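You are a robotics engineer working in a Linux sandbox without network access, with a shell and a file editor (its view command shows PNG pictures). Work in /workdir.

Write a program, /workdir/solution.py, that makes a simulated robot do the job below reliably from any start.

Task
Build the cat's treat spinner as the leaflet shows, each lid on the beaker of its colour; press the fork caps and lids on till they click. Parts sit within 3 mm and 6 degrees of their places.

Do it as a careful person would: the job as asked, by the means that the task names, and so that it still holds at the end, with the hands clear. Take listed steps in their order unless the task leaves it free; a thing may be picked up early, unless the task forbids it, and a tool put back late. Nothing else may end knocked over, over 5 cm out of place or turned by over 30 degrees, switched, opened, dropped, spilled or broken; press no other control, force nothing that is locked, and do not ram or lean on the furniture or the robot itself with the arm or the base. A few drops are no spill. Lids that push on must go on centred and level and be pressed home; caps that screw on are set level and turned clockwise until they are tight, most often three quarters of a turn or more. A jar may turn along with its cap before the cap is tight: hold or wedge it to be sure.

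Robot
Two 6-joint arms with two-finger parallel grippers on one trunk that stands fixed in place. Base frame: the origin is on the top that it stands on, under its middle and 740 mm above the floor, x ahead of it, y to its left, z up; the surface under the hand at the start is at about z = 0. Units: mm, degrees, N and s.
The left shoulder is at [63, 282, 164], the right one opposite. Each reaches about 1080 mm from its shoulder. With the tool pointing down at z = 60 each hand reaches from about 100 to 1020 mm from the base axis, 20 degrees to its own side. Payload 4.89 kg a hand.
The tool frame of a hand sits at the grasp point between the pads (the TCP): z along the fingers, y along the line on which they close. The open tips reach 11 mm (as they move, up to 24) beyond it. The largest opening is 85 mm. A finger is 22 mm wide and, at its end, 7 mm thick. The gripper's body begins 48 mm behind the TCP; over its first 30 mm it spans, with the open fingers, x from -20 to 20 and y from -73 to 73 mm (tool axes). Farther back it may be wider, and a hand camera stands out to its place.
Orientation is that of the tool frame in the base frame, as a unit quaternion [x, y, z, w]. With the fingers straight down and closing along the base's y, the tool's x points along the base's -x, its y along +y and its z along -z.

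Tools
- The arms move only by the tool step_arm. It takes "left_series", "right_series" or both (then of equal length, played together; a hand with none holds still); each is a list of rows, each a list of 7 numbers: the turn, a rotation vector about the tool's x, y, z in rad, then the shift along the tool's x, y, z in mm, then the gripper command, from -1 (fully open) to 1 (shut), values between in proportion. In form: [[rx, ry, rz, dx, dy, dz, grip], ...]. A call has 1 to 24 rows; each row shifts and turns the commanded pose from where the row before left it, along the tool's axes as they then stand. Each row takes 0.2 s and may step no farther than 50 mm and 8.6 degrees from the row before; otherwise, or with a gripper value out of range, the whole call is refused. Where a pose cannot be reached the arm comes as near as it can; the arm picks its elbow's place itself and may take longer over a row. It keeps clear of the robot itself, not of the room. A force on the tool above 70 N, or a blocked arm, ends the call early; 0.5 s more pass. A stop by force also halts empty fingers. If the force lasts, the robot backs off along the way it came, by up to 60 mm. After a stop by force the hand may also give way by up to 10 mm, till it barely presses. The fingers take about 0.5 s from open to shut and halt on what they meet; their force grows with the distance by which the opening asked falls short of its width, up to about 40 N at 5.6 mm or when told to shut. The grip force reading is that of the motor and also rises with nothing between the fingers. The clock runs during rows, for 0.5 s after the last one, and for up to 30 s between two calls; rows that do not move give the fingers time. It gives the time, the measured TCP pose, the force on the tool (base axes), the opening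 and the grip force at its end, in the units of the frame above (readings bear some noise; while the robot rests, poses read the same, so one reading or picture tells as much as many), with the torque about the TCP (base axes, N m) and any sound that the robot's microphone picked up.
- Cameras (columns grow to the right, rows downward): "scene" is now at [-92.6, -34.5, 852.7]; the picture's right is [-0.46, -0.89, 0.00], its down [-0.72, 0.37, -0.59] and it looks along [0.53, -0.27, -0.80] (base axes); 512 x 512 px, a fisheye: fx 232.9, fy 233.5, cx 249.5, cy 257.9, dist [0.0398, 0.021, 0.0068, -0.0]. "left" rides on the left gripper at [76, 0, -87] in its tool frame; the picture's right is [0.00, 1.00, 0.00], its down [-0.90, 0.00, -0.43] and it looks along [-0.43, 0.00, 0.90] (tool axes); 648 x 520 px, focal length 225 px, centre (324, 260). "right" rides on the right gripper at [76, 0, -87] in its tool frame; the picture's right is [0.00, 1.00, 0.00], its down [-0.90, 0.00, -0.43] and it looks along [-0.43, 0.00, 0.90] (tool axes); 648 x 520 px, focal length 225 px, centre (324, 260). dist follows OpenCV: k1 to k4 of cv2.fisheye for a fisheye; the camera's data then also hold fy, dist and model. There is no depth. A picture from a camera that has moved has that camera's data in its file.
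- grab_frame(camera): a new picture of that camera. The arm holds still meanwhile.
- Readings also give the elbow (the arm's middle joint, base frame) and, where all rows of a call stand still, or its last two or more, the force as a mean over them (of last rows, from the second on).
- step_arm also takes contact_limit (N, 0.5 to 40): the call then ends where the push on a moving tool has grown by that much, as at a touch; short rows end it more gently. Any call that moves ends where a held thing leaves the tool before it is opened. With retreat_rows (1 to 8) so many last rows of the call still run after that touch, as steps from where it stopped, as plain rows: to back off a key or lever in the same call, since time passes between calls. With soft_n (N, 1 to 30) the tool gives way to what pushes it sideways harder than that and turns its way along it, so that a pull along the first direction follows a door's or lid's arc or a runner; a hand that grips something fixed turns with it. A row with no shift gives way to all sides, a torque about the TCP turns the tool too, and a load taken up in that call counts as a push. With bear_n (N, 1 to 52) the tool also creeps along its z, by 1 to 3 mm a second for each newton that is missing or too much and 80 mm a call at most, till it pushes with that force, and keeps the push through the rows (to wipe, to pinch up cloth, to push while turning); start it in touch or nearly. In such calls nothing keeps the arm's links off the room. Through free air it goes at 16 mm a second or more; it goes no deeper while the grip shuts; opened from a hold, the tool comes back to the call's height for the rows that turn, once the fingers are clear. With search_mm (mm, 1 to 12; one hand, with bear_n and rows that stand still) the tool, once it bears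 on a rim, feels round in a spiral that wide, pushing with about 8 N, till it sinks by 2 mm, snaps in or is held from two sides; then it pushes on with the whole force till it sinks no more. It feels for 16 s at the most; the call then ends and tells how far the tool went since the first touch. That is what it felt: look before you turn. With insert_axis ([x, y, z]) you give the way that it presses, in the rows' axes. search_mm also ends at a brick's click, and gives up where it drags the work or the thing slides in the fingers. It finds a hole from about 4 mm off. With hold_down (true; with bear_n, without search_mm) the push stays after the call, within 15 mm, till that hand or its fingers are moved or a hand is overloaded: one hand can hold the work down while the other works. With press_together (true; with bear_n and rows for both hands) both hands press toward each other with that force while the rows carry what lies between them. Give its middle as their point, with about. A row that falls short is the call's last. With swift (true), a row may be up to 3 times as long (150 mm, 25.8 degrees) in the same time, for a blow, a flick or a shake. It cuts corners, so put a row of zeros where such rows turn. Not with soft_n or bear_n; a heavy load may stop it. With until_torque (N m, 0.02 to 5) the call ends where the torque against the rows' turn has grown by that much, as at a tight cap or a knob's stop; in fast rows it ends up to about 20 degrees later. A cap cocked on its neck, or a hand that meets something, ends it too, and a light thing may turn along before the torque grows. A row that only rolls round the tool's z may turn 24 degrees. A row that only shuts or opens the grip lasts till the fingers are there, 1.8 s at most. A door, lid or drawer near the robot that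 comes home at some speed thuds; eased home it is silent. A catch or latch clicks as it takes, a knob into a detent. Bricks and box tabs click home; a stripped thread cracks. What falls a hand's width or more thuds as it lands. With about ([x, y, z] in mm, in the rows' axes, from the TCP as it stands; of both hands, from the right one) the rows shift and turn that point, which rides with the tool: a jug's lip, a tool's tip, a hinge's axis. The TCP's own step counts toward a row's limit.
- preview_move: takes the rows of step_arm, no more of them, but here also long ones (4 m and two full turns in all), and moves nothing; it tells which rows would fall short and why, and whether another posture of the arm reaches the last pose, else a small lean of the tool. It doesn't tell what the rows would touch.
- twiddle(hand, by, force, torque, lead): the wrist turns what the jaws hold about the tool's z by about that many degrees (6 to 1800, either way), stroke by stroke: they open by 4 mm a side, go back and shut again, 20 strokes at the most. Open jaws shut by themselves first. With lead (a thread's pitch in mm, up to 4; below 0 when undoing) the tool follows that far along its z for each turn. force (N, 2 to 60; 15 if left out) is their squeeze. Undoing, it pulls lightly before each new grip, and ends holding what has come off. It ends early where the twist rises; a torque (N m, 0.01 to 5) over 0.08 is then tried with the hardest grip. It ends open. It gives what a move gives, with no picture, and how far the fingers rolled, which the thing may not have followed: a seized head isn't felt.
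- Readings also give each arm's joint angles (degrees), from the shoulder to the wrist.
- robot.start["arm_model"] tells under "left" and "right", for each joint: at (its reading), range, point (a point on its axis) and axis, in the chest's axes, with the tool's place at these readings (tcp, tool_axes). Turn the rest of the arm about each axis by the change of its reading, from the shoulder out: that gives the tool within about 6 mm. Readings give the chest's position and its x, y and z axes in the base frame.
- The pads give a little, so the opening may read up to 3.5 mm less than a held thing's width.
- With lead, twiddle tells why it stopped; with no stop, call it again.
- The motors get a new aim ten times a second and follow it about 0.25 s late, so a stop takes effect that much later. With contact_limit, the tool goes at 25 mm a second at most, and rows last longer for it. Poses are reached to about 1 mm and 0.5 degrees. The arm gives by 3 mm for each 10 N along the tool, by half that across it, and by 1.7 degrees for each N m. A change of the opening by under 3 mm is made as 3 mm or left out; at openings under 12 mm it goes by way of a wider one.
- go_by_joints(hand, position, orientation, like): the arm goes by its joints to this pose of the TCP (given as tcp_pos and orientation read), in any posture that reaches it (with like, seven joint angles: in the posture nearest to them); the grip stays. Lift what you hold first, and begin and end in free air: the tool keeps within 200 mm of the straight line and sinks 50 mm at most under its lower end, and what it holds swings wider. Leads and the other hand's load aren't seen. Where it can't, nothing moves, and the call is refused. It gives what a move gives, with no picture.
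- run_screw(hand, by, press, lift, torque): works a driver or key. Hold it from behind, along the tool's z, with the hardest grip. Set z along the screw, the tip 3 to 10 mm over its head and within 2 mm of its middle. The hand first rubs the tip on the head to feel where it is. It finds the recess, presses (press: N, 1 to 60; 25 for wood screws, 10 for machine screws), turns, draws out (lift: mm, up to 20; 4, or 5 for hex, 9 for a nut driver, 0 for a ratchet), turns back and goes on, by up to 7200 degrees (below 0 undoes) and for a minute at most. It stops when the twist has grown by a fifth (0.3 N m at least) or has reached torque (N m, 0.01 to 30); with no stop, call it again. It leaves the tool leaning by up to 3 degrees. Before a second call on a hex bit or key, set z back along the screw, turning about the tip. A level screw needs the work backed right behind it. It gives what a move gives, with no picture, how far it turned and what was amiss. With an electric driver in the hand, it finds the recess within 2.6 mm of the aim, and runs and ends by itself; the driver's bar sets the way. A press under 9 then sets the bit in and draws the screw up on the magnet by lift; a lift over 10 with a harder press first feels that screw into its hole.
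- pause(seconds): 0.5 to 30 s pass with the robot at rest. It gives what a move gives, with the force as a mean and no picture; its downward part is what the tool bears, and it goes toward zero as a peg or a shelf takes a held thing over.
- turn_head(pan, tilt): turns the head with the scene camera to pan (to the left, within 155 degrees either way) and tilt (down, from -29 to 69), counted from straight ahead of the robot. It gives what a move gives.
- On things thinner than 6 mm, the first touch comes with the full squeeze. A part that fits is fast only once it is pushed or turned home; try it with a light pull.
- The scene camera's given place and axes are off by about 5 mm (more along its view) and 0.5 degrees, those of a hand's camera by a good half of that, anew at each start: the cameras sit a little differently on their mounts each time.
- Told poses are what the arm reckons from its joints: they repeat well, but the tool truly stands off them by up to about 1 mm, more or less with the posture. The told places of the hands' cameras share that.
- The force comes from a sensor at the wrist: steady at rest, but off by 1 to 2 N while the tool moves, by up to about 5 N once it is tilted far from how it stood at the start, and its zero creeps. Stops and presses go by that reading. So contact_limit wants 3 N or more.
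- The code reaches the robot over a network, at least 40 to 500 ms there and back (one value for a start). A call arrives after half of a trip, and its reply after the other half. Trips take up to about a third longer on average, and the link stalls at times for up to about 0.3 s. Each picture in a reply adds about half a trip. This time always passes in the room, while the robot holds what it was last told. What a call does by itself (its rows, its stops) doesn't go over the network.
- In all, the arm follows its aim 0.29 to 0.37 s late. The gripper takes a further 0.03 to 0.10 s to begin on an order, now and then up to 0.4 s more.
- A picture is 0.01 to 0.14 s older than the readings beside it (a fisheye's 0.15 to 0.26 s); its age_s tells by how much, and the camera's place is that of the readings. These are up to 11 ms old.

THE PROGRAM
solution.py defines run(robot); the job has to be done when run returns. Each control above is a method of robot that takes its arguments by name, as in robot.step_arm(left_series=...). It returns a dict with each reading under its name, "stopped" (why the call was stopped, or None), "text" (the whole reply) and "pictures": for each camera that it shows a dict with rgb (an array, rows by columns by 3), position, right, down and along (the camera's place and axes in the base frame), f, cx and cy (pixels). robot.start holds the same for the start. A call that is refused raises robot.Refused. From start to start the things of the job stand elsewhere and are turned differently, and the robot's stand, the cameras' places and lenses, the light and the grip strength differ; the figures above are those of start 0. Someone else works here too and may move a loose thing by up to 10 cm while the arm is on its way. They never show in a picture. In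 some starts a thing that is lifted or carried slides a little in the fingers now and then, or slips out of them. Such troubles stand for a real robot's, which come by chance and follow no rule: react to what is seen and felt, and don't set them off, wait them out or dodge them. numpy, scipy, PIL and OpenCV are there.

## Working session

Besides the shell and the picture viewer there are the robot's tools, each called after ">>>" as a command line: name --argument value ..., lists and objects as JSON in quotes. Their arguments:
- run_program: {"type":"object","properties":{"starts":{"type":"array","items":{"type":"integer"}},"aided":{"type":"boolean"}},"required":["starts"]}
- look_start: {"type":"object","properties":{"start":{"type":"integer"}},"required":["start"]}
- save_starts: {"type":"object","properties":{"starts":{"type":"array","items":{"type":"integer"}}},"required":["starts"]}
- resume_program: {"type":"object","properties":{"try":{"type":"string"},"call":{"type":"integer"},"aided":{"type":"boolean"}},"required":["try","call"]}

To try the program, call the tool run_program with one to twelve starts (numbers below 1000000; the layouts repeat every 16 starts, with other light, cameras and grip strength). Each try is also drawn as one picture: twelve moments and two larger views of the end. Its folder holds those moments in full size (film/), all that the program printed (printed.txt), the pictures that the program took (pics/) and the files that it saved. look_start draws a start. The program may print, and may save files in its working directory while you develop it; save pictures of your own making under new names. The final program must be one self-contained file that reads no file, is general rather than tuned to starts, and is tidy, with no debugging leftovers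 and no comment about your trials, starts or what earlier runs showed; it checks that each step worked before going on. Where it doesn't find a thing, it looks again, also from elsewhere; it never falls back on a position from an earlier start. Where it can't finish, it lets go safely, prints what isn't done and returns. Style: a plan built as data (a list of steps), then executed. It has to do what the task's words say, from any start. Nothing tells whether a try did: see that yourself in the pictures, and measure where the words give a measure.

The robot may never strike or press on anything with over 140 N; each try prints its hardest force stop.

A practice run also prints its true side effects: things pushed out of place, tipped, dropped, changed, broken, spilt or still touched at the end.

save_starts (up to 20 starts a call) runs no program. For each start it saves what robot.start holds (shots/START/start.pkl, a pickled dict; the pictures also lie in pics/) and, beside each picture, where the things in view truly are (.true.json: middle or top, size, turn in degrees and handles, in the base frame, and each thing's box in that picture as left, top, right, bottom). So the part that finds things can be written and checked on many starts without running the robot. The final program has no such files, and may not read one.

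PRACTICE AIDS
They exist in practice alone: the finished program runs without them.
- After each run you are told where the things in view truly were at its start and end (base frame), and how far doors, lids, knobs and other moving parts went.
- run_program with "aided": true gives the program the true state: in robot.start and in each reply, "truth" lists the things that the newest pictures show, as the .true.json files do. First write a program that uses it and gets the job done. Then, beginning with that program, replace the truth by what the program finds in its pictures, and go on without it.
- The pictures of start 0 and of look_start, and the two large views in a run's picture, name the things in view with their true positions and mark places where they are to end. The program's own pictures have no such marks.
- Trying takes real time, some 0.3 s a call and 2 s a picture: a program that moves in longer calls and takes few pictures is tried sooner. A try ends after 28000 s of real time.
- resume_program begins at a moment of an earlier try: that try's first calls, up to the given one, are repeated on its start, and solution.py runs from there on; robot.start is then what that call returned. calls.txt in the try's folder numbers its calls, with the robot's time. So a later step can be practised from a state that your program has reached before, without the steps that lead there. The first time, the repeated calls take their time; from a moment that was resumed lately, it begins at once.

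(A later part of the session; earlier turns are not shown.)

```bash
cd /workdir && cat dev/src/46_world.py dev/src/50_rig.py
```

```text
# ---------------------------------------------------------------- what stands where

TABLE_LENGTH, TABLE_DEPTH, LEFT_WALL_GAP = 1400.0, 850.0, 170.0
SURE, LIKELY, GONE = 0.62, 0.45, 0.3
NEARLY_FLAT, IN_SEAT = np.array([20, 20, 1.0, 0.15, 0.15, 20]), np.array([0.6, 0.6, 8, 2, 2, 2])


def tilt_of(pose):
    return angle_between(pose[:3, 2], UP)


def levelled(pose):
    return flat(pose[0, 3], pose[1, 3], yaw_of(pose))


class World:
    """The table and the things on it, as far as the pictures have shown them."""

    def __init__(self):
        self.things = make_things()
        self.base = self.things[0]
        self.mounts = {hand: np.eye(4) for hand in HANDS}
        self.far, self.left, self.measured = 2000.0, 2000.0, False

    def known(self, *skip):
        return [t for t in self.things if t.pose is not None and t not in skip]

    def lost(self):
        return [t for t in self.things if t.pose is None and t.seat is None]

    def loose(self):
        return [t for t in self.known() if t.seat is None]

    def built_in(self):
        return [t for t in self.things if t.seat is not None]

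    def part_in(self, seat):
        return next((t for t in self.things if t.seat is seat), None)

    def group(self, thing):
        """The thing with all that moves with it."""
        return [thing] + (self.built_in() if thing is self.base else [])

    def put(self, thing, pose):
        thing.pose = pose
        for part in self.group(thing)[1:]:
            part.pose = None if pose is None else pose @ part.seat

    def lose(self, thing):
        thing.near = thing.middle
        self.put(thing, None)

    def blocks(self, *skip):
        walls = [Block(shift(x=self.far + 100), np.array([100, 3000, 3000]), 0.0),
                 Block(shift(y=self.left + LEFT_WALL_GAP + 100), np.array([3000, 100, 3000]), 0.0)]
        return walls + [block for thing in self.known(*skip) for block in thing.blocks()]

    def bounds(self):
        return np.array([self.far - TABLE_DEPTH, self.left - TABLE_LENGTH]), np.array([self.far, self.left])

    def measure_table(self, views):
        """Find the table's far and left edges, beyond which the walls stand."""
        along, across = np.arange(450.0, 1100, 4), np.arange(0.0, 1, 0.01)
        strips = [np.dstack(np.broadcast_arrays(along[:, None], 1000 * across - 550, 0)),
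                  np.dstack(np.broadcast_arrays(450 * across + 130, along[:, None], 0))]
        edges = []
        for points in strips:
            pixels = [view.project(points) for view in views]
            seen = [view.sees(p) for view, p in zip(views, pixels)]
            wood = sum(s * (1 - sample(v.paint["bare"], p)) for v, p, s in zip(views, pixels, seen))
            share = np.percentile(wood / np.maximum(sum(seen), 1), 75, axis=1)
            edges.append(along[np.cumsum(share - 0.5).argmax()])
        (self.far, self.left), self.measured = edges, True
        for view in views:
            view.keep_to_table(*self.bounds())

    def search(self, views, middle=None, span=None, passes=((SURE, False), (LIKELY, True))):
        """Look for the lost things: on the whole table, or within a span of a place. Each pass
        tells the evidence needed and whether things may rest in unusual ways."""
        low, high = self.bounds()
        if middle is not None:
            low, high = np.maximum(low, middle[:2] - span), np.minimum(high, middle[:2] + span)
        if (high - low).min() < 4 * CELL:
            return
        votes = Votes(views, low, high)
        for needed, anyhow in passes:
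            for name in dict.fromkeys(t.name for t in self.lost()):
                lost = [t for t in self.lost() if t.name == name]
                for pose in self._candidates(votes, lost[0], len(lost), anyhow):
                    if lost and self._confirm(views, lost[0], pose, needed):
                        lost.pop(0)

    def _probes(self, thing):
        if thing is not self.base:
            return thing.shape.probes()
        parts = self.built_in()
        probes = [(paint, apply(part.seat, points), weight / len(parts))
                  for part in parts for paint, points, weight in part.shape.probes()]
        if not any(part.kind == "upright" for part in parts):
            for spots, weight in (([(3, 8), (-3, 8), (3, -8), (-3, -8)], 1.0),
                                  ([(20, 0), (-20, 0), (0, 26), (0, -26)], -1.0)):
                points = [(x + dx, SOCKETS_Y + dy, BASE_TOP) for x in SOCKETS_X for dx, dy in spots]
                probes.append(("hole", np.array(points), weight))
        return probes

    def _candidates(self, votes, thing, count, anyhow):
        """Fitted poses that the thing may have, the best first: standing on the table as usual,
        or resting anyhow on the table or the base."""
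        shape, probes, guesses = thing.shape, self._probes(thing), []
        grids = votes.grids({paint for paint, _, _ in probes}, self.known(self.base))
        rests = shape.rests if anyhow else shape.rests[:1]
        supports = [0.0, BASE_TOP - 3] if len(rests) > 1 and self.base.pose is not None else [0.0]
        for support, rest in itertools.product(supports, rests):
            poses = [shape.resting(turn("z", yaw) @ rest, support=support) for yaw in shape.yaws]
            guesses += votes.guesses(grids, probes, poses)[:count + 1]
        guesses.sort(key=lambda guess: -guess.score)
        found = [self._try(votes.views, thing, guess.pose) for guess in guesses[:(count + 1) * (1 + 2 * anyhow)]]
        self.put(thing, None)
        return [pose for _, pose in sorted(found, key=lambda entry: -entry[0])]

    def _try(self, views, thing, pose):
        """Fit the thing from a guessed pose, and turned from it; the best evidence and its pose."""
        usual = tilt_of(pose) < 1 and abs(pose[2, 3]) < 1
        spins = [0] if thing.shape.radius > 100 else [0, 45, -45, 90] if usual else [0, 180]
        best, mounts = (0.0, pose), dict(self.mounts)
        for spin in spins:
            middle = apply(best[1], thing.shape.middle)
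            self.put(thing, shift(*middle) @ turn("z", spin) @ shift(*-middle) @ best[1])
            group, scene = self.group(thing), self.known()
            fit(views, [Body(group, shift(*middle), ON_TABLE)], scene, (8, 5, 3), calibrate=thing is self.base)
            if not usual and evidence(views, group, scene)[0] > 0.2:
                self.fit_freely(views, thing)
            merit = evidence(views, group, scene)[0] + 0.1 * usual
            self.mounts.update(mounts)
            best = max(best, (merit, thing.pose), key=lambda entry: entry[0])
            if not 0.3 < best[0] < 0.85:
                break
        return best

    def fit_freely(self, views, thing):
        """Fit a thing that may lie or lean anyhow; lay it flat where it is nearly so."""
        fit(views, [loose(thing, ANYHOW)], self.known(), (7, 5, 3, 2))
        up = thing.pose[2, :3]
        axis = np.eye(3)[np.abs(up).argmax()] * np.sign(up[np.abs(up).argmax()])
        if thing.kind in ("beaker", "lid") and abs(up[2]) < 0.7:
            axis = unit(up * (1, 1, 0))
        lean = np.cross(thing.pose[:3, :3] @ axis, UP)
        laid = thing.shape.resting(twist(np.r_[0, 0, 0, np.degrees(lean)]) @ thing.pose, *thing.middle[:2])
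        if angle_between(up, axis) < 4 and abs((laid - thing.pose)[2, 3]) < 4:
            thing.pose = laid
            fit(views, [loose(thing)], self.known(), (3, 2))

    def _confirm(self, views, thing, pose, needed):
        self.put(thing, pose)
        free = all(block_distance(thing.middle, b) > 2 for other in self.known(*self.group(thing))
                   for b in other.blocks()) or thing is self.base
        if free and thing is self.base:
            fit(views, [Body(self.group(thing), shift(*thing.middle), ON_TABLE)], self.known(),
                calibrate=not self.built_in())
        merit, count = evidence(views, self.group(thing), self.known())
        if not (free and merit > needed and count > 20):
            self.put(thing, None)
            return False
        flipped = thing.pose @ shift(*thing.shape.middle) @ turn("x", 180) @ shift(*-thing.shape.middle)
        if (len(thing.shape.marks)
                and mark_contrast(views, thing, flipped) > mark_contrast(views, thing, thing.pose) + 0.1):
            thing.pose = flipped
        return True

    def calibrate(self, views):
        """Fit the cameras' mounts and all loose things together."""
        things = [t for t in self.known() if t.kind != "leaflet" and t.seat is None]
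        fit(views, [loose(t) for t in things], self.known(), (4, 3, 2, 2), calibrate=True)

    def track(self, views, thing):
        """Fit a thing anew. False, leaving it as it was, if the last view does not show it there."""
        before, group, slack = thing.pose, self.group(thing), ON_TABLE
        if thing is self.base:
            self.put(thing, levelled(before))
            slack = NEARLY_FLAT
        elif thing.kind == "lid" and tilt_of(before) < 5:
            slack = ON_TABLE * (1, 1, 1, 1, 1, 0)
        fit(views, [Body(group, shift(*thing.middle), slack)], self.known(), (9, 5, 3, 2))
        merit, count = evidence(views[-1:], group, self.known())
        there = merit > LIKELY and count > 12
        if not there:
            self.put(thing, before)
        return there

    def missed(self, views, *skip):
        """The loose things near the camera which these pictures should show but do not."""
        gone = []
        for thing in self.loose():
            near = [view for view in views if np.linalg.norm(thing.middle - view.pose[:3, 3]) < 400]
            if near and thing not in skip and thing.kind != "leaflet":
                merit, count = evidence(near, self.group(thing), self.known())
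                if merit < GONE and count > 30 and not self.track(near, thing):
                    gone.append(thing)
        return gone

    def sits(self, views, thing):
        """Whether the pictures show a built-in part in its seat."""
        self.track(views, self.base)
        seat = thing.pose = self.base.pose @ thing.seat
        fit(views, [Body([thing], shift(*thing.middle), IN_SEAT)], self.known(), (8, 5, 3, 2))
        off, merit = untwist(inverse(seat) @ thing.pose), evidence(views, [thing], self.known())[0]
        thing.pose = seat
        return (merit > GONE and off[2] < 4 and np.linalg.norm(off[:2]) < 3
                and np.linalg.norm(off[3:5]) < min(6, 180 / thing.shape.radius))

    def leaning_on(self, thing):
        """The loose things that rest on this one."""
        return [other for other in self.loose()
                if other is not thing and np.abs(other.pose[2, :3]).max() < 0.998
                and min(block_distance(apply(other.pose, other.shape.outline()), b).min()
                        for b in thing.blocks()) < 5]
# ---------------------------------------------------------------- moving the arms

ROW_MM, ROW_DEGREES, CALL_ROWS = 48.0, 8.3, 24


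class Rig:
    """The robot, with what was last asked of each arm and what it last read."""

    def __init__(self, robot):
        self.robot, self.reply, self.clicks = robot, robot.start, 0
        self.offset = {hand: np.eye(4) for hand in HANDS}
        self.asked = {hand: self.pose(hand) for hand in HANDS}
        self.opening = {hand: FULL_OPENING for hand in HANDS}

    def pose(self, hand):
        rotation = Rotation.from_quat(self.reply[hand + "_orientation"]).as_matrix()
        return frame(rotation, self.reply[hand + "_tcp_pos"]) @ self.offset[hand]

    def width(self, hand):
        return self.reply[hand + "_grip_width"]

    def correct(self, hand, tool):
        """From now on read the hand's pose so that it agrees with this finer measure of it."""
        change = inverse(self.pose(hand)) @ tool
        self.offset[hand], self.asked[hand] = self.offset[hand] @ change, self.asked[hand] @ change

    def picture(self, hand):
        return self._listen(self.robot.grab_frame(camera=hand))["pictures"][hand]

    def step(self, hand, poses, **options):
        """One call of step_arm; True if it ran to its end."""
        self.reply = self._listen(self.robot.step_arm(**{hand + "_series": self._rows(hand, poses)}, **options))
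        whole = not (self.reply["stopped"] or "out of reach" in self.reply["text"])
        lag = np.abs(untwist(inverse(poses[-1]) @ self.pose(hand))) / np.repeat([1.5, 0.5], 3)
        if not whole or "bear_n" in options:
            self.asked[hand] = self.pose(hand)
        elif "contact_limit" in options:
            self.asked[hand] = poses[-1]
        else:
            self.asked[hand] = blend(poses[-1], self.pose(hand), 1.0 if lag.max() > 1 else 0.25)
        return whole

    def follow(self, hand, way, pace=ROW_MM, **options):
        """Move through these poses in rows of at most pace mm; True if the hand got there."""
        poses = self._paced([self.asked[hand]] + list(way), pace)
        return all(self.step(hand, poses[i:i + CALL_ROWS], **options)
                   for i in range(0, len(poses), CALL_ROWS))

    def grip(self, hand, opening):
        self.opening[hand] = min(opening, FULL_OPENING)
        self.step(hand, [self.asked[hand]])
        return self.width(hand)

    def reachable(self, hand, pose):
        """Whether the robot itself finds the straight way to this pose within its reach."""
        rows = self._rows(hand, self._paced([self.asked[hand], pose], 20)[:CALL_ROWS])
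        return "fall short" not in self.robot.preview_move(**{hand + "_series": rows})["text"]

    def _listen(self, reply):
        self.clicks += any(word in str(reply.get("heard")) for word in ("snap", "click"))
        return reply

    def _rows(self, hand, poses):
        grip = 1 - 2 * self.opening[hand] / FULL_OPENING
        steps = [untwist(inverse(a) @ b) for a, b in zip([self.asked[hand]] + poses, poses)]
        return [np.radians(s[3:]).tolist() + s[:3].tolist() + [float(grip)] for s in steps]

    @staticmethod
    def _paced(way, pace):
        steps = np.array([untwist(inverse(a) @ b) for a, b in zip(way, way[1:])])
        cost = np.maximum(np.linalg.norm(steps[:, :3], axis=1) / pace,
                          np.linalg.norm(steps[:, 3:], axis=1) / ROW_DEGREES) + 1e-6
        marks = np.linspace(0, cost.sum(), int(np.ceil(cost.sum())) + 1)[1:-1]
        places = np.interp(marks, np.r_[0, np.cumsum(cost)], np.arange(len(way)))
        return [blend(way[int(p)], way[int(p) + 1], p % 1) for p in places] + [way[-1]]
```

```bash
cd /workdir && cat dev/src/60_planner.py dev/src/80_plan.py dev/x_log.py dev/rl.py dev/ed.py
```

```text
# ---------------------------------------------------------------- choosing grasps and places

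Hold = namedtuple("Hold", "point yaw width cost seats")
Grasp = namedtuple("Grasp", "pose width cost seats")
Move = namedtuple("Move", "cost hand thing grasp width park goal")
Put = namedtuple("Put", "cost goal park")

# Where the pads may take each kind of part; with some holds it can only be set down elsewhere.
HOLDS = dict(
    trough=[Hold((x, 0, 17), 0, 50, abs(x) / 25, True) for x in range(-80, 81, 20)],
    upright=[Hold((0, 0, z), yaw, width, abs(z - 100) / 40 + yaw / 90, z == 100)
             for z in (100, 56, 14) for yaw, width in ((0, 30), (90, 18))],
    beaker=[Hold((0, 0, z), yaw, 50, (70 - z) / 40 + (yaw > 0), (z, yaw) == (70, 0))
            for z, step in ((70, 30), (28, 15)) for yaw in range(0, 180, step)],
    cap=[Hold((0, 0, 10), 0, 36.8, 0, True), Hold((0, 0, 10), 90, 24, 1, False)],
    lid=[Hold((0, 0, 10), 0, 56.8, 0, True)])
LOWEST_TIPS = dict(trough=11.0, upright=3.0, beaker=3.0, cap=3.5, lid=3.5)
PRESS_OPENING = dict(cap=12.0, lid=30.0)
BITE, PLAY, MOST_TILT, MOST_SEATING_TILT = 12.0, 14.0, 62.0, 45.0
FAR_LOOKS, NEAR_LOOK, LIFT, HOVER = (130.0, 75.0), 45.0, 14.0, 55.0
SWITCH_COST, FAILURE_COST = 0.4, 4.0
# Where an idle hand may wait: the arm's turn toward the middle, the hand's reach and its height.
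PARKS = [(0, 360, 400), (-25, 360, 400), (-50, 360, 400), (25, 360, 400), (0, 230, 580)]
HOME = PARKS[0]


def raised(tool, width, floor):
    """The tool pose, raised where that is needed to keep the finger tips above a floor."""
    corners = [(x, y, tip_reach(width)) for x in (-PAD_HALF, PAD_HALF) for y in (-width / 2 - 7, width / 2 + 7)]
    return shift(z=max(floor - apply(tool, corners)[:, 2].min(), 0)) @ tool


def grasps_of(kind):
    """Tool poses in the part's frame, the handiest first."""
    grasps = []
    for hold, tilt in itertools.product(HOLDS[kind], range(-165, 181, 15)):
        tool = tool_pose(*hold.point, hold.yaw, tilt) @ shift(z=BITE - tip_reach(hold.width))
        if abs(tilt) <= MOST_TILT:
            tool = raised(tool, hold.width, LOWEST_TIPS[kind])
        cost = hold.cost + (abs(tilt) / 15) ** 1.3 * (1.3 if tilt > 0 else 0.9)
        grasps.append(Grasp(tool, hold.width, cost, hold.seats and abs(tilt) <= MOST_SEATING_TILT))
    return sorted(grasps, key=lambda grasp: grasp.cost)


def spins_of(thing):
    """The turns about its axis that leave a part as it was."""
    return [turn("z", yaw) for yaw in range(0, 360, 15 if thing.kind == "lid" else 180)]


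def steep(tool):
    """Whether the fingers point down well enough and close nearly level."""
    return angle_between(tool[:3, 2], -UP) <= MOST_TILT and abs(tool[2, 1]) < 0.2


def park_pose(hand, park):
    pan, reach, height = park
    x, y, z = apply(flat(*SHOULDER[:2], pan), (reach, WRIST_SIDEWAYS, height)) * MIRROR[hand]
    return tool_pose(x, y, z, pan * MIRROR[hand][1])


class Planner:
    """Picks the hand, the grasp and the other arm's place for each move of a part."""

    def __init__(self, world):
        self.world, self.failures, self.busy = world, [], None
        self.parked = {hand: HOME for hand in HANDS}

    def space(self, hand, opening, other_pose, skip=(), load=None):
        other = arm_capsules(OTHER[hand], other_pose, FULL_OPENING)
        capsules = MAST + [(a, b, radius + ARM_MARGIN) for a, b, radius in other]
        return Space(hand, opening, self.world.blocks(*skip), capsules, load)

    def parks(self, hand):
        """The places where an idle arm can wait, and can get to from home; its present one first."""
        space = Space(hand, FULL_OPENING, self.world.blocks(), MAST)
        return [park for park in sorted(PARKS, key=lambda park: park != self.parked[hand]) if park == HOME
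                or space.room([park_pose(hand, p) for p in np.linspace(HOME, park, 9)[1:]]).min() >= AMPLE_ROOM]

    def roomiest(self, hand, opening, ways, skip=()):
        """Of some ways, each a list of tool poses: the best one's cost, its index and the other
        arm's place."""
        ways, best = np.array(ways), (np.inf, None, None)
        rolls = np.nan_to_num(np.abs(joints_for(hand, ways[:, 0])[:, 5]))
        handicaps = 0.2 * rolls + [self._failed(hand, way[0]) for way in ways]
        alone = Space(hand, opening, self.world.blocks(*skip), MAST).room(ways[:, 0]) >= LEAST_ROOM
        for order, park in enumerate(self.parks(OTHER[hand]) if alone.any() else []):
            hopeful = np.flatnonzero(alone & (handicaps + SWITCH_COST * bool(order) < best[0] - 0.5))
            if not len(hopeful):
                break
            space = self.space(hand, opening, park_pose(OTHER[hand], park), skip)
            room = space.room(ways[hopeful].reshape(-1, 4, 4)).reshape(len(hopeful), -1).min(1)
            costs = np.where(room < LEAST_ROOM, np.inf, np.maximum(AMPLE_ROOM - room, 0))
            costs += handicaps[hopeful] + SWITCH_COST * bool(order)
            if costs.min() < best[0]:
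                best = (costs.min(), hopeful[costs.argmin()], park)
        return best

    def _failed(self, hand, tool):
        gaps = [np.abs(untwist(inverse(pose) @ tool)) for h, pose in self.failures if h == hand]
        return FAILURE_COST * sum(gap[:3].max() < 12 and gap[3:].max() < 12 for gap in gaps)

    def pick(self, hand, thing, grasp):
        """The best way to take a thing with this grasp, as a move without a goal; or None."""
        tools = [thing.pose @ spin @ grasp.pose for spin in spins_of(thing)]
        tools = [raised(tool, grasp.width, 3.0) for tool in tools if steep(tool)]
        for extra, far in enumerate(FAR_LOOKS if tools else ()):
            ways = [[tool, shift(z=LIFT) @ tool] + [tool @ shift(z=-back) for back in np.linspace(20, far, 4)]
                    for tool in tools]
            cost, index, park = self.roomiest(hand, grasp.width + PLAY, ways)
            if index is not None:
                cost += 3 * extra + SWITCH_COST * (hand != self.busy)
                return Move(cost, hand, thing, inverse(thing.pose) @ tools[index], grasp.width, park, None)
        return None

    def put(self, move, goals):
        """The best of these poses for the part, given how it is held; its cost is infinite if the
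        hand cannot bring it to any."""
        goals = [goal for goal in goals if steep(goal @ move.grasp)]
        if not goals:
            return Put(np.inf, None, None)
        tools = [goal @ move.grasp for goal in goals]
        ways = [[shift(z=rise) @ tool for rise in (0, 25, HOVER + 20)] + [tool @ shift(z=-60)] for tool in tools]
        cost, index, park = self.roomiest(move.hand, move.width + PLAY, ways, skip=[move.thing])
        return Put(cost, None if index is None else goals[index], park)

    def seats(self, thing, grasp, seat):
        """The poses in which a part so held fills its seat."""
        goals = [self.world.base.pose @ seat @ spin for spin in spins_of(thing)]
        if thing.kind == "lid":
            goals = [goal for goal in goals if abs((goal @ grasp)[:3, 1] @ self.world.base.pose[:3, 0]) < 0.13]
        return goals

    def direct(self, thing, seat, ceiling=np.inf):
        """The best move that takes a thing straight to its seat; or None."""
        best = None
        for grasp, hand in itertools.product(grasps_of(thing.kind), HANDS):
            move = grasp.seats and grasp.cost < ceiling and self.pick(hand, thing, grasp)
            if move and grasp.cost + move.cost < ceiling:
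                cost = grasp.cost + move.cost + self.put(move, self.seats(thing, move.grasp, seat)).cost
                if cost < ceiling:
                    best, ceiling = move._replace(cost=cost), cost
        return best

    def press(self, thing):
        """The best way to set the finger tips on top of a built-in part, as a move; or None."""
        opening, top, moves = PRESS_OPENING[thing.kind], thing.shape.corners[:, 2].max(), []
        for hand, tilt in itertools.product(HANDS, (0, -15, 15, -30, 30)):
            tool = tool_pose(0, 0, top, 0, tilt) @ shift(-PAD_HALF * np.sign(tilt), 0, -tip_reach(opening))
            move = Move(0, hand, thing, tool, opening, None, None)
            put = self.put(move, self.seats(thing, tool, thing.seat))
            cost = put.cost + abs(tilt) / 4 + (hand != self.busy)
            moves += [move._replace(cost=cost, park=put.park, goal=put.goal)] if np.isfinite(cost) else []
        return min(moves, key=lambda move: move.cost, default=None)

    def free_spots(self, thing):
        """Places on the table that are well clear of all else, the handiest first."""
        low, high = self.world.bounds()
        spots = np.array([(x, y, 10) for x in np.arange(low[0] + 90, high[0] - 90, 30)
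                          for y in np.arange(low[1] + 90, high[1] - 90, 30)])
        gap = np.min([block_distance(spots, b) for b in self.world.blocks(thing)], axis=0)
        gap -= np.linalg.norm(thing.shape.corners[:, :2], axis=1).max()
        reach = np.sort([np.linalg.norm((spots - SHOULDER * MIRROR[hand])[:, :2], axis=1) for hand in HANDS], 0)
        cost = (ramp(gap, 75, 25) * 3 + ramp(reach[0], 360, 230) * 3 + ramp(reach[1], 650, 900) * 2
                + ramp(np.linalg.norm(spots[:, :2], axis=1), 300, 150) * 3
                + np.linalg.norm(spots - thing.middle, axis=1) / 300)
        chosen = []
        for spot in spots[gap > 25][np.argsort(cost[gap > 25])]:
            if len(chosen) < 8 and all(np.linalg.norm(spot - other) > 70 for other in chosen):
                chosen.append(spot)
        return chosen

    def rests_at(self, thing, grasp, spot):
        """The poses in which a part so held can be set down at a spot: standing if that can be
        done, else on its side."""
        closing = frame(Rotation.from_rotvec(np.pi / 2 * unit(grasp[:3, 1] * (1, 1, 0))).as_matrix(), 0.0)
        for rest in (np.eye(4), closing, inverse(closing)):
            if steep(rest @ grasp):
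                return [thing.shape.resting(turn("z", yaw) @ rest, *spot[:2]) for yaw in range(0, 360, 30)]
        return []

    def relay(self, thing, seat=None):
        """A move that sets a thing down in a free place: standing, and such that it can be taken
        to its seat from there, or else on its side. None if there is none."""
        picks = []
        for grasp, hand in itertools.product(grasps_of(thing.kind), HANDS):
            move = len(picks) < 10 and self.pick(hand, thing, grasp)
            picks += [move._replace(cost=move.cost + grasp.cost)] if move else []
        picks.sort(key=lambda move: move.cost + 20 * (not steep(move.grasp)))
        return next(filter(None, (self.set_down(move, seat) for move in picks)), None)

    def set_down(self, move, seat=None):
        """The move with a free place on the table as its goal; or None."""
        for spot in self.free_spots(move.thing):
            goals = self.rests_at(move.thing, move.grasp, spot)
            for _ in range(2):
                goal = self.put(move, goals).goal
                if goal is None:
                    break
                if seat is None or tilt_of(goal) > 1 or self._leads_on(move.thing, goal, seat):
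                    return move._replace(goal=goal)
                goals = [other for other in goals if abs(other[:3, 0] @ goal[:3, 0]) < 0.8]
        return None

    def _leads_on(self, thing, pose, seat):
        before, thing.pose = thing.pose, pose
        move = self.direct(thing, seat)
        thing.pose = before
        return move is not None

    def viewpoints(self, hand, place, load=None, skip=()):
        """Tool poses from which a hand's camera sees a place from near by and from several sides."""
        tools = np.array([tool_pose(*place[:2], 30, yaw, pitch) @ shift(aside, 0, -back)
                          for yaw in range(0, 360, 30)
                          for pitch, aside, back in ((0, 60, 190), (-25, 0, 220), (20, 0, 220))])
        space = self.space(hand, FULL_OPENING, park_pose(OTHER[hand], self.parked[OTHER[hand]]), skip, load)
        tools = tools[space.room(tools) >= AMPLE_ROOM]
        sides = unit(apply(tools, CAMERA_MOUNT[:3, 3]) - place)[:, :2]
        chosen, gaps = [], np.linalg.norm(sides, axis=1)
        while len(chosen) < 4 and (gaps > 0.25).any():
            chosen.append(gaps.argmax())
            gaps = np.minimum(gaps + (len(chosen) == 1), np.linalg.norm(sides - sides[chosen[-1]], axis=1))
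        return sorted(tools[chosen], key=lambda tool: joints_for(hand, [tool])[0, 5])
# ---------------------------------------------------------------- the plan

Step = namedtuple("Step", "part seat entry play push clicks host")
BEAKERS_X = (SOCKETS_X[1:] + SOCKETS_X[:-1]) / 2

# In the leaflet's order: each part's seat on the base, how far above it the part begins to enter,
# how far above it the part may seem to stop, how hard it is then pushed home (N), whether it
# clicks, and the kind of part that takes it.
PLAN = (
    [Step("trough", shift(0, RECESS_Y, 20), 7, 2.2, 0, False, None)]
    + [Step("upright", shift(x, SOCKETS_Y, 9), 18, 5, 14, False, None) for x in SOCKETS_X]
    + [Step(f"{colour} beaker", shift(x, SOCKETS_Y, 51), 19, 5, 0, False, "upright")
       for colour, x in zip(COLOURS, BEAKERS_X)]
    + [Step("cap", shift(x, SOCKETS_Y, 116.5), 5.5, 2.8, 24, True, "upright") for x in SOCKETS_X]
    + [Step(f"{colour} lid", shift(x, SOCKETS_Y, 123), 8, 3.5, 24, True, "beaker")
       for colour, x in zip(COLOURS, BEAKERS_X)])


def run(robot):
    builder, steps = Builder(robot), list(PLAN)
    try:
        builder.survey()
        while steps:
            builder.build_in(steps[0])
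            steps.pop(0)
    except (Trouble, Impasse, robot.Refused) as trouble:
        print(f"Stopped: {trouble}. Not built in: {', '.join(step.part for step in steps)}.")
    builder.finish()
import pickle,time,copy,traceback
_B=Builder; _run=run; LOG=[]; TXT=[]; T0=time.time()
NAME={'spinner base':'base','treat trough':'trough','fork cap':'cap'}
def say(*a): TXT.append(' '.join(str(x) for x in a))
def r1(x): return np.round(np.asarray(x,float),1).tolist()
_print=print
def print(*a): say('!!',*a); _print(*a)
class Spy:
    def __init__(s,robot): s.r=robot; s.start=robot.start; s.Refused=robot.Refused; s.n=0; s.last=robot.start
    def __getattr__(s,name):
        f=getattr(s.r,name)
        def g(**k):
            r=f(**k); s.n+=1
            if name!='preview_move': s.last=r
            if name=='step_arm' and (r['stopped'] or r.get('heard') or 'out of reach' in r['text']):
                h='left' if 'left_series' in k else 'right'
                st=str(r['stopped']); st='touch' if 'as much as was asked' in st else st[:200]
                say('    .' if st=='touch' and not r.get('heard') else '    *',s.n,[(a,b) for a,b in k.items() if 'series' not in a and a!='insert_axis'],st,r.get('heard') or '','F',r[h+'_force'],'w',r[h+'_grip_width'], r['text'][-300:] if 'out of reach' in r['text'] else '')
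            if name=='preview_move' and 'fall short' in r['text']: say('    preview',r['text'][:300])
            return r
        return g
def terr(t,truth):
    if t.pose is None or not truth: return None
    C=[x for x in truth if NAME.get(x['name'],x['name'])==t.name]
    if not C: return None
    c=min(C,key=lambda x:np.linalg.norm(t.middle-x['centre']))
    return r1(t.middle-c['centre']),0 if t.kind=='lid' else r1((yaw_of(t.pose)-c['yaw']+90)%180-90),r1(tilt_of(t.pose)),c['tilt']
class Builder(_B):
    tag=''
    def __init__(s,robot): _B.__init__(s,robot); s.spy=robot; global BB; BB=s
    def state(s):
        W=s.world; h=s.held
        return dict(poses=[None if t.pose is None else t.pose.copy() for t in W.things],seats=[t.seat for t in W.things],mounts=dict(W.mounts),far=W.far,left=W.left,held=h and (h.hand,W.things.index(h.thing),h.grasp,h.width),pans=dict(s.planner.parked),opening=dict(s.rig.opening))
    def look(s,hand,**k):
        st=s.state(); pic=[]; f=s.rig.picture
        s.rig.picture=lambda h:(pic.append(f(h)),pic[0])[1]
        try: v=_B.look(s,hand,**k)
        finally:
            del s.rig.picture
            p=dict(pic[0]); p['rgb']=cv2.imencode('.png',p['rgb'])[1]
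            LOG.append(dict(cam=hand,name=s.tag,call=s.spy.n,pic=p,poses={h:s.rig.pose(h) for h in HANDS},opening={h:s.rig.width(h) for h in HANDS},truth=s.spy.last.get('truth'),state=st))
        s.truth=s.spy.last.get('truth'); return v
    def fit_load(s,view,r):
        g=s.held.grasp; _B.fit_load(s,view,r); t=s.held.thing
        say('   load' if r is None else '   ref ',len(LOG),r1(untwist(g@inverse(s.held.grasp))),'ev %.2f/%d'%evidence([view],[t],s.world.known()),terr(t,s.spy.last.get('truth')) or '')
    def survey(s):
        s.tag='survey'; _B.survey(s); T=[x for e in LOG for x in e['truth'] or []]
        say('survey',len(LOG),'t=%d'%(time.time()-T0),s.world.far,s.world.left,{h:r1(untwist(m)) for h,m in s.world.mounts.items()},'lost',[t.name for t in s.world.lost()])
        if T: say('  ',[(t.name,terr(t,T)) for t in s.world.known() if terr(t,T) and np.abs(terr(t,T)[0]).max()>1.5])
    def examine(s,place):
        s.tag='examine'; say(' examine',r1(place),'pic',len(LOG),'call',s.spy.n); return _B.examine(s,place)
    def build_in(s,step):
        say('STEP',step.part,'call',s.spy.n,'pic',len(LOG),'t=%d'%(time.time()-T0)); STATES[s.spy.n]=s.state(); _B.build_in(s,step)
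    def take(s,m):
        s.tag='take'; tool=m.thing.pose@m.grasp; p=m.thing.middle
        say(' take',m.thing.name,r1(p),m.hand,'cost %.1f'%m.cost,'tilt %d/%d'%(angle_between(tool[:3,2],-UP),angle_between(m.grasp[:3,2],-UP)),'park',m.park,'relay '+str(r1(m.goal[:3,3])) if m.goal is not None else '')
        _B.take(s,m); say('   took: moved',r1((m.thing.middle-p)[:2]),'w',s.rig.width(m.hand))
    def aim(s,views,step,spin):
        p=s.world.base.pose; g=_B.aim(s,views,step,spin); b=s.world.base
        say('   aim base',r1(untwist(inverse(p)@b.pose)),'ev %.2f/%d'%evidence(views[-1:],s.world.group(b),s.world.known()),'host',r1((g-b.pose@step.seat)[:2,3]),terr(b,s.truth) or ''); return g
    def insert(s,step): s.tag='insert'; return _B.insert(s,step)
    def lower(s,goal,depth,force):
        z=_B.lower(s,goal,depth,force); say('   lower',force,'->',r1((s.held.thing.pose-goal)[:3,3]),'clicks',s.rig.clicks); return z
    def release(s):
        s.tag='after'; t=s.held.thing; v=_B.release(s); say('   released',terr(t,s.truth) or ''); return v
    def press(s,t): say('   PRESS'); return _B.press(s,t)
STATES={}
_fit=fit
def fit(views,bodies,scene,*a,**k):
    p=bodies[0].things[0].pose if bodies else None; r=_fit(views,bodies,scene,*a,**k)
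    if bodies and bodies[0].slack is IN_SEAT:
        t=bodies[0].things[0]; say('   sits',t.name,r1(untwist(inverse(p)@t.pose)),'ev %.2f/%d'%evidence(views,[t],scene))
    return r
def run(robot):
    try: _run(Spy(robot))
    except Exception: print(traceback.format_exc()[-900:])
    finally:
        say('END t=%d'%(time.time()-T0),'calls',BB.spy.n,'pics',len(LOG),'simtime',BB.rig.reply['time'])
        open('trace.txt','w').write('\n'.join(TXT)+'\n'); pickle.dump((LOG,STATES),open('log.pkl','wb'))
"""read traced runs"""
from viz import *
import glob
def load(run):
    LOG,ST=pickle.load(open(glob.glob(f'/workdir/runs/{run}*/log.pkl')[0],'rb')); return LOG
def ortho(p): return None if p is None else frame(Rotation.from_matrix(p[:3,:3]).as_matrix(),p[:3,3])
def restore(e):
    st=e['state']; W=World(); W.mounts.update(st['mounts']); W.far,W.left=st['far'],st['left']; W.measured=W.far<1500
    for t,p,s in zip(W.things,st['poses'],st['seats']): t.pose,t.seat=ortho(p),s
    return W
def view(e,W):
    p=dict(e['pic']); p['rgb']=cv2.imdecode(p['rgb'],1)
    caps=MAST+[c for h in HANDS for c in arm_capsules(h,ortho(e['poses'][h]),e['opening'][h])[:9 if h==e['cam'] else None]]
    v=View(p,e['cam'],W.mounts,e['opening'][e['cam']],caps)
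    if W.measured: v.keep_to_table(*W.bounds())
    return v
def both(e):
    W=restore(e); v=view(e,W); h=e['state']['held']; held=None
    if h and h[0]==e['cam']: held=W.things[h[1]]; held.pose=ortho(v.tool@inverse(h[2]))
    return W,v,held
def tpose(t,truth):
    C=[x for x in truth if NAME.get(x['name'],x['name'])==t.name]; c=min(C,key=lambda x:np.linalg.norm(t.middle-x['centre'])); return c
def rgb(e): return cv2.imdecode(e['pic']['rgb'],1)
def sub(f,a,b):
    f='/workdir/dev/src/'+f; s=open(f).read(); assert s.count(a)==1,(f,s.count(a),a); open(f,'w').write(s.replace(a,b))
def method(f,name,new):
    """replace a method (4-space def) or function by name"""
    import re
    f='/workdir/dev/src/'+f; s=open(f).read()
    ind='    ' if new.startswith('    ') or not new and ('    def '+name+'(') in s else ''
    m=re.search(r'^'+ind+r'def '+name+r'\(.*?(?=^'+ind+r'(def |@|# ---|class )|^\S|\Z)',s[:],re.S|re.M) if ind else re.search(r'^def '+name+r'\(.*?\n(?=^\S|\Z)',s,re.S|re.M)
    assert m,(f,name)
    tail=m.group(0)[len(m.group(0).rstrip('\n')):]
    open(f,'w').write(s[:m.start()]+(new.rstrip('\n')+tail if new else '')+s[m.end():])
```

```bash
cd /workdir && cat dev/src/70_builder.py
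```

```text
# ---------------------------------------------------------------- doing the job

# Survey poses of the left hand as x, y, z, yaw and pitch; the right hand's are mirrored.
HIGH_VIEWS = [(480, 286, 330, 0, -10), (300, 286, 330, 0, -25), (280, 60, 330, 0, -20), (480, 20, 330, 0, -10)]
ROLLED_VIEWS = [(290, 70, 250, 75, 0), (290, 40, 250, -90, 0), (250, 20, 250, -165, 0)]
MORE_VIEWS = [(330, 470, 330, 0, -25), (560, 430, 330, 0, -10), (60, 130, 330, -60, -10), (-20, 150, 330, -90, 10)]
JUST_TAKEN, IN_HAND = np.array([2, 0.4, 0, 0, 0, 0.1]), np.array([0.12, 0.12, 2, 0.05, 0.3, 0.05])
SLIDING, SIDEWAYS = np.array([0, 0, 8, 0, 0, 0.0]), np.array([0.7, 0.7, 0, 0, 0, 0])
MOST_MOVES, MOST_SETBACKS = 14, 3


class Builder:
    """Finds the parts, and brings each to its seat."""

    def __init__(self, robot):
        self.rig, self.world = Rig(robot), World()
        self.planner, self.held = Planner(self.world), None

    # ------------------------------------------------------------ moving

    def load(self, hand):
        """What the hand carries, as balls in the tool frame, and the things that they stand for."""
        if not self.held or self.held.hand != hand:
            return None, []
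        points = apply(inverse(self.held.grasp), self.held.thing.shape.outline())
        return np.c_[points, np.ones(len(points))], [self.held.thing]

    def space(self, hand):
        load, skip = self.load(hand)
        opening = self.held.width if skip else self.rig.opening[hand]
        return self.planner.space(hand, opening, self.rig.pose(OTHER[hand]), skip, load)

    def feel(self, hand, way, **options):
        """Move through some poses, minding the load; True if nothing stopped the hand."""
        arrived = self.rig.follow(hand, way, **options)
        if self.held and self.held.hand == hand:
            self.mind_load()
        return arrived

    def mind_load(self):
        hand, thing = self.held.hand, self.held.thing
        thing.pose = self.rig.pose(hand) @ inverse(self.held.grasp)
        if self.rig.width(hand) < self.held.width - 6 or "left the tool" in str(self.rig.reply["stopped"]):
            self.held = None
            self.world.lose(thing)
            raise Trouble(f"the {thing.name} is not in the fingers")

    def move(self, hand, way, **options):
        if not self.feel(hand, way, **options):
            raise Trouble(f"the {hand} arm did not get to {way[-1][:3, 3].round()}")

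    def travel(self, hand, goal):
        """Up, across and down to a pose."""
        space = self.space(hand)
        up, down = space.way_up(self.rig.asked[hand]), space.way_up(goal)[::-1]
        across = space.route(up[-1], down[0])
        if across is None:
            raise Trouble(f"the {hand} arm has no way to {goal[:3, 3].round()}")
        for leg in (up[1:], across, down[1:]):
            if leg:
                self.move(hand, leg)

    def park(self, hand, park=HOME):
        goal = park_pose(hand, park)
        if np.abs(untwist(inverse(goal) @ self.rig.pose(hand))).max() > 5:
            self.travel(hand, goal)
        self.planner.parked[hand] = park

    def make_way(self, hand, park):
        """Park the other arm there; the hand first draws back if it is in the way."""
        self.planner.busy = hand
        try:
            self.park(OTHER[hand], park)
        except Trouble:
            self.park(hand)
            self.park(OTHER[hand], park)

    # ------------------------------------------------------------ looking

    def look(self, hand, resting=None):
        """A picture from the hand's camera, which also tells how its load sits in the fingers.
        A load that is not lifted yet comes with the pose in which it rested."""
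        picture = self.rig.picture(hand)
        capsules = MAST + [capsule for h in HANDS for capsule in
                           arm_capsules(h, self.rig.pose(h), self.rig.width(h))[:9 if h == hand else None]]
        view = View(picture, hand, self.world.mounts, self.rig.width(hand), capsules)
        self.rig.correct(hand, view.tool)
        if self.held and self.held.hand == hand:
            self.mind_load()
            self.fit_load(view, resting)
            view.clear = view.clear_of([self.held.thing])
        if self.world.measured:
            view.keep_to_table(*self.world.bounds())
        return view

    def fit_load(self, view, resting):
        """Measure where the pads have taken the load, or how far it has slid between them since."""
        thing, scene = self.held.thing, self.world.known()
        across = unit(np.cross(view.tool[:3, 1], UP))
        pads = frame(np.c_[across, np.cross(UP, across), UP],
                     apply(view.tool, (0, 0, tip_reach(self.held.width) - BITE / 2)))
        if resting is not None:
            thing.pose = shift(z=(resting - thing.pose)[2, 3]) @ thing.pose
            stages = [(JUST_TAKEN + (0, 0, 0, 0, 0, 2 * (thing.kind == "beaker")), (5, 3, 2, 2))]
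        else:
            stages = [(SLIDING, (14, 7, 4)), (IN_HAND, (3, 2))]
        before, merit = thing.pose, evidence([view], [thing], scene)[0]
        for slack, reaches in stages:
            fit([view], [Body([thing], pads, slack)], scene, reaches)
        if evidence([view], [thing], scene)[0] < max(merit - 0.05, GONE):
            thing.pose = before
        self.held = self.held._replace(grasp=inverse(thing.pose) @ view.tool)

    def tour(self, rows):
        """Pictures from those of some survey poses that each hand can take."""
        views = []
        for hand in HANDS:
            self.make_way(hand, HOME)
            self.rig.opening[hand] = self.rig.opening[hand] if self.load(hand)[1] else FULL_OPENING
            side = -MIRROR[hand][1]
            for x, y, z, yaw, pitch in rows:
                pose = tool_pose(x, side * y, z, side * yaw, pitch)
                if self.space(hand).room([pose])[0] >= LEAST_ROOM:
                    self.travel(hand, pose)
                    views.append(self.look(hand))
        return views

    def survey(self):
        """Find the table and the things, and learn how the cameras sit on the hands."""
        for hand in HANDS:
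            self.move(hand, [shift(z=400 - self.rig.pose(hand)[2, 3]) @ self.rig.pose(hand)])
        views = self.tour(HIGH_VIEWS)
        self.world.measure_table(views)
        self.world.search(views, passes=[(SURE, False)])
        views += self.tour(ROLLED_VIEWS)
        self.world.calibrate(views)
        self.world.search(views)
        if self.world.lost():
            views += self.tour(MORE_VIEWS)
            self.world.search(views)
        self.world.calibrate(views)
        for thing in self.world.known():
            if tilt_of(thing.pose) > 1:
                self.world.lose(thing)

    def examine(self, place):
        """Pictures of a place from near by and from several sides."""
        hands = [self.held.hand] if self.held else HANDS
        options = [(self.planner.viewpoints(hand, place, *self.load(hand)), hand) for hand in hands]
        poses, hand = max(options, key=lambda option: (len(option[0]), option[1] == self.planner.busy))
        self.make_way(hand, self.planner.parked[OTHER[hand]])
        self.rig.opening[hand] = self.rig.opening[hand] if self.held else FULL_OPENING
        views = []
        for pose in poses:
            self.travel(hand, pose)
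            views.append(self.look(hand))
        return views

    def find(self, needed):
        """Look for what is lost: near where it was, then, if it is needed now, all over the table."""
        for thing in self.world.lost():
            if thing.pose is None and thing.near is not None:
                place, thing.near = thing.near, None
                views = self.examine(place)
                self.notice(*views)
                self.world.search(views, place, 220)
        for lift in (0, -50, 50):
            if self.world.base.pose is not None and any(t.name == needed for t in self.world.loose()):
                return
            views = self.tour([(x, y, z + lift, yaw + lift, pitch) for x, y, z, yaw, pitch in HIGH_VIEWS + MORE_VIEWS])
            self.notice(*views)
            self.world.search(views)
        if self.world.base.pose is None or not any(t.name == needed for t in self.world.loose()):
            raise Impasse(f"the {'base' if self.world.base.pose is None else needed} is not to be found")

    def notice(self, *views):
        """Count as lost what these pictures no longer show in its place; True if there is any."""
        gone = self.world.missed(views, *([self.held.thing] if self.held else []))
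        for thing in gone:
            self.world.lose(thing)
        return bool(gone)

    # ------------------------------------------------------------ taking and putting

    def choose(self, step):
        """The next move toward this step: its part to the seat, or else something to a free place."""
        things, best = [t for t in self.world.loose() if t.name == step.part], None
        free = [thing for thing in things if not self.world.leaning_on(thing)]
        for thing in free:
            best = self.planner.direct(thing, step.seat, best.cost if best else np.inf) or best
        relays = itertools.chain((self.planner.relay(thing, step.seat) for thing in free),
                                 (self.planner.relay(other) for thing in things
                                  for other in self.world.leaning_on(thing)))
        best = best or next(filter(None, relays), None)
        if not best:
            raise Trouble(f"no grasp fits the {step.part}")
        return best

    def take(self, move):
        hand, thing = move.hand, move.thing
        self.planner.failures.append((hand, thing.pose @ move.grasp))
        self.make_way(hand, move.park)
        self.rig.opening[hand] = move.width + PLAY
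        looks = [thing.pose @ move.grasp @ shift(z=-back) for back in FAR_LOOKS]
        self.travel(hand, looks[int(self.space(hand).room(looks)[0] < LEAST_ROOM)])
        for back in (NEAR_LOOK, 25):
            view = self.look(hand)
            if not self.world.track([view], thing):
                self.world.lose(thing)
            if thing.pose is None or self.notice(view):
                raise Trouble(f"things are not as they were round the {thing.name}")
            tool = thing.pose @ move.grasp
            way = [tool @ shift(z=-gap) for gap in (0, 20, 45)]
            if self.space(hand).room(way).min() < 0.5 or back == NEAR_LOOK and not self.rig.reachable(hand, tool):
                raise Trouble(f"there is no room to take the {thing.name} so")
            self.move(hand, [tool @ shift(z=-back)], pace=25)
        if not self.feel(hand, [tool], pace=5, contact_limit=8):
            self.move(hand, [tool @ shift(z=-60)])
            self.world.lose(thing)
            raise Trouble(f"the fingers met something at the {thing.name}")
        if abs(self.rig.grip(hand, 0) - move.width) > 4:
            self.rig.grip(hand, move.width + PLAY)
            self.move(hand, [tool @ shift(z=-60)])
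            self.world.lose(thing)
            raise Trouble(f"the fingers did not close on the {thing.name} as they should")
        self.planner.failures.pop()
        self.held = move
        self.look(hand, resting=tool @ inverse(move.grasp))
        if not self.feel(hand, [shift(z=LIFT) @ tool], pace=5, contact_limit=10):
            self.release()
            raise Trouble(f"the {thing.name} is held fast")

    def bring(self, goals, height):
        """Carry the load to a height over the best of these poses, and return that pose."""
        put = self.planner.put(self.held, goals)
        if put.goal is None:
            raise Trouble(f"the {self.held.thing.name} cannot be brought there as it is held")
        self.planner.failures.append((self.held.hand, put.goal @ self.held.grasp))
        self.make_way(self.held.hand, put.park)
        self.travel(self.held.hand, shift(z=height) @ put.goal @ self.held.grasp)
        if not self.rig.reachable(self.held.hand, put.goal @ self.held.grasp):
            raise Trouble(f"the place for the {self.held.thing.name} is out of reach")
        self.planner.failures.pop()
        return put.goal

    def lower(self, goal, depth, force):
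        """Lower the load toward a pose, at most so far past it, till it meets this force. Returns
        how far above the pose it ends."""
        hand = self.held.hand
        self.feel(hand, [shift(z=-depth) @ goal @ self.held.grasp], pace=1.6, contact_limit=force)
        return (self.held.thing.pose - goal)[2, 3]

    def release(self):
        """Let go of the load where it is, draw back, and return a picture of it."""
        hand, tool, width = self.held.hand, self.rig.pose(self.held.hand), self.held.width
        if np.linalg.norm((self.rig.asked[hand] - tool)[:3, 3]) > 2:
            self.rig.follow(hand, [tool], pace=4)
        self.held = None
        self.rig.grip(hand, width + PLAY)
        self.move(hand, [tool @ shift(z=-60)], pace=15)
        return self.look(hand)

    def set_down(self):
        """Put the load down in a free place on the table."""
        move = self.held if self.held.goal is not None else self.planner.set_down(self.held)
        self.held = self.held._replace(goal=None)
        if move is None:
            raise Trouble(f"there is no place to set the {self.held.thing.name} down")
        goal = self.bring([move.goal], HOVER)
        if self.notice(self.look(move.hand)):
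            raise Trouble("things have moved round the free place")
        self.move(move.hand, [shift(z=8) @ goal @ self.held.grasp], pace=20)
        self.lower(goal, 8, 4)
        view = self.release()
        move.thing.pose = goal
        if not self.world.track([view], move.thing):
            self.world.lose(move.thing)

    # ------------------------------------------------------------ building in

    def aim(self, views, step, spin):
        """Where the pictures show the seat, given how the parts that take the new one stand."""
        base = self.world.base
        if not self.world.track(views, base):
            self.world.lose(base)
            raise Trouble("the base is not where it was")
        offsets = []
        for host in self.world.built_in():
            if host.kind == step.host and abs(host.seat[0, 3] - step.seat[0, 3]) < 50:
                fit(views, [Body([host], host.pose, SIDEWAYS)], self.world.known(), (4, 2.5, 2))
                offsets.append((host.pose - base.pose @ host.seat)[:3, 3])
        return shift(*np.mean(offsets or [np.zeros(3)], axis=0)) @ base.pose @ step.seat @ spin

    def insert(self, step):
        """Bring the load into its seat, push it home and let go of it."""
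        hand, thing = self.held.hand, self.held.thing
        goal = self.bring(self.planner.seats(thing, self.held.grasp, step.seat), step.entry + HOVER)
        spin, views = inverse(self.world.base.pose @ step.seat) @ goal, []
        for gap in (7, 3):
            views.append(self.look(hand))
            goal = self.aim(views, step, spin)
            self.move(hand, [shift(z=step.entry + gap) @ goal @ self.held.grasp], pace=15)
        self.rig.clicks = 0
        left = self.lower(goal, 5, 6)
        if step.push and left < step.entry - 1 and not self.rig.clicks:
            left = self.lower(goal, 3 + 0.3 * step.push, step.push)
        if left > step.play and not self.rig.clicks:
            way_down = (-UP @ self.rig.pose(hand)[:3, :3]).tolist()
            self.rig.step(hand, [self.rig.asked[hand]] * 3, bear_n=max(step.push, 10), search_mm=4,
                          insert_axis=way_down)
            self.feel(hand, [self.rig.pose(hand)])
            left = (thing.pose - goal)[2, 3]
        if left > step.play and not self.rig.clicks:
            self.feel(hand, [shift(z=step.entry + 15 - left) @ self.rig.pose(hand)], pace=5, contact_limit=10)
            raise Trouble(f"the {thing.name} stuck {left:.0f} mm above its seat")
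        view = self.release()
        thing.pose, thing.seat = goal, step.seat
        if not (step.clicks and self.rig.clicks):
            self.check(thing, view)

    def check(self, thing, view):
        """Make sure that a part sits in its seat; if it does not, it counts as loose again."""
        if self.world.sits([view], thing):
            return
        views = self.examine(thing.middle)
        if not self.world.sits(views, thing):
            thing.seat = None
            self.world.fit_freely(views, thing)
            if evidence(views, [thing], self.world.known())[0] < LIKELY:
                self.world.lose(thing)
            raise Trouble(f"the {thing.name} does not sit in its place")

    def press(self, thing):
        """Press a part in its seat with the finger tips on its top, till it clicks."""
        move = self.planner.press(thing)
        if move is None:
            raise Trouble(f"no hand can press the {thing.name}")
        hand, tool = move.hand, move.goal @ move.grasp
        self.planner.failures.append((hand, tool))
        self.make_way(hand, move.park)
        self.rig.opening[hand] = move.width
        self.travel(hand, shift(z=25) @ tool)
        self.move(hand, [shift(z=8) @ tool], pace=8)
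        for force in (25, 40):
            if not self.rig.clicks:
                self.rig.follow(hand, [shift(z=-4 - 0.3 * force) @ tool], pace=1.6, contact_limit=force)
        self.move(hand, [shift(z=25) @ tool], pace=12)
        if not self.rig.clicks:
            self.rig.opening[hand] = FULL_OPENING
            self.move(hand, [shift(z=60) @ tool], pace=15)
            self.check(thing, self.look(hand))
            raise Trouble(f"the {thing.name} did not click")
        self.planner.failures.pop()

    def build_in(self, step):
        """Do one step of the plan, trying again after each trouble."""
        setbacks = 0
        for _ in range(MOST_MOVES):
            try:
                if not self.world.part_in(step.seat):
                    self.find(step.part)
                    if not self.held:
                        setbacks = 0
                        self.take(self.choose(step))
                    if self.held.goal is not None or self.held.thing.name != step.part or setbacks >= MOST_SETBACKS:
                        self.set_down()
                        continue
                    self.insert(step)
                if step.clicks and not self.rig.clicks:
                    self.press(self.world.part_in(step.seat))
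                return
            except Trouble as trouble:
                setbacks += 1
                print(f"{step.part}: {trouble}")
        raise Impasse(f"the {step.part} could not be built in")

    def let_go(self):
        """Set the load down in a free place, or else on whatever lies under it."""
        try:
            self.set_down()
        except Trouble:
            if self.held:
                thing = self.held.thing
                self.lower(thing.shape.resting(thing.pose, *thing.middle[:2]), 8, 4)
                self.release()

    def finish(self):
        """Put down what is still held, and draw both hands clear."""
        for hand in sorted(HANDS, key=lambda hand: hand != self.planner.busy):
            try:
                if self.held:
                    self.let_go()
                self.park(hand)
            except Trouble as trouble:
                print(f"While drawing back: {trouble}")
```

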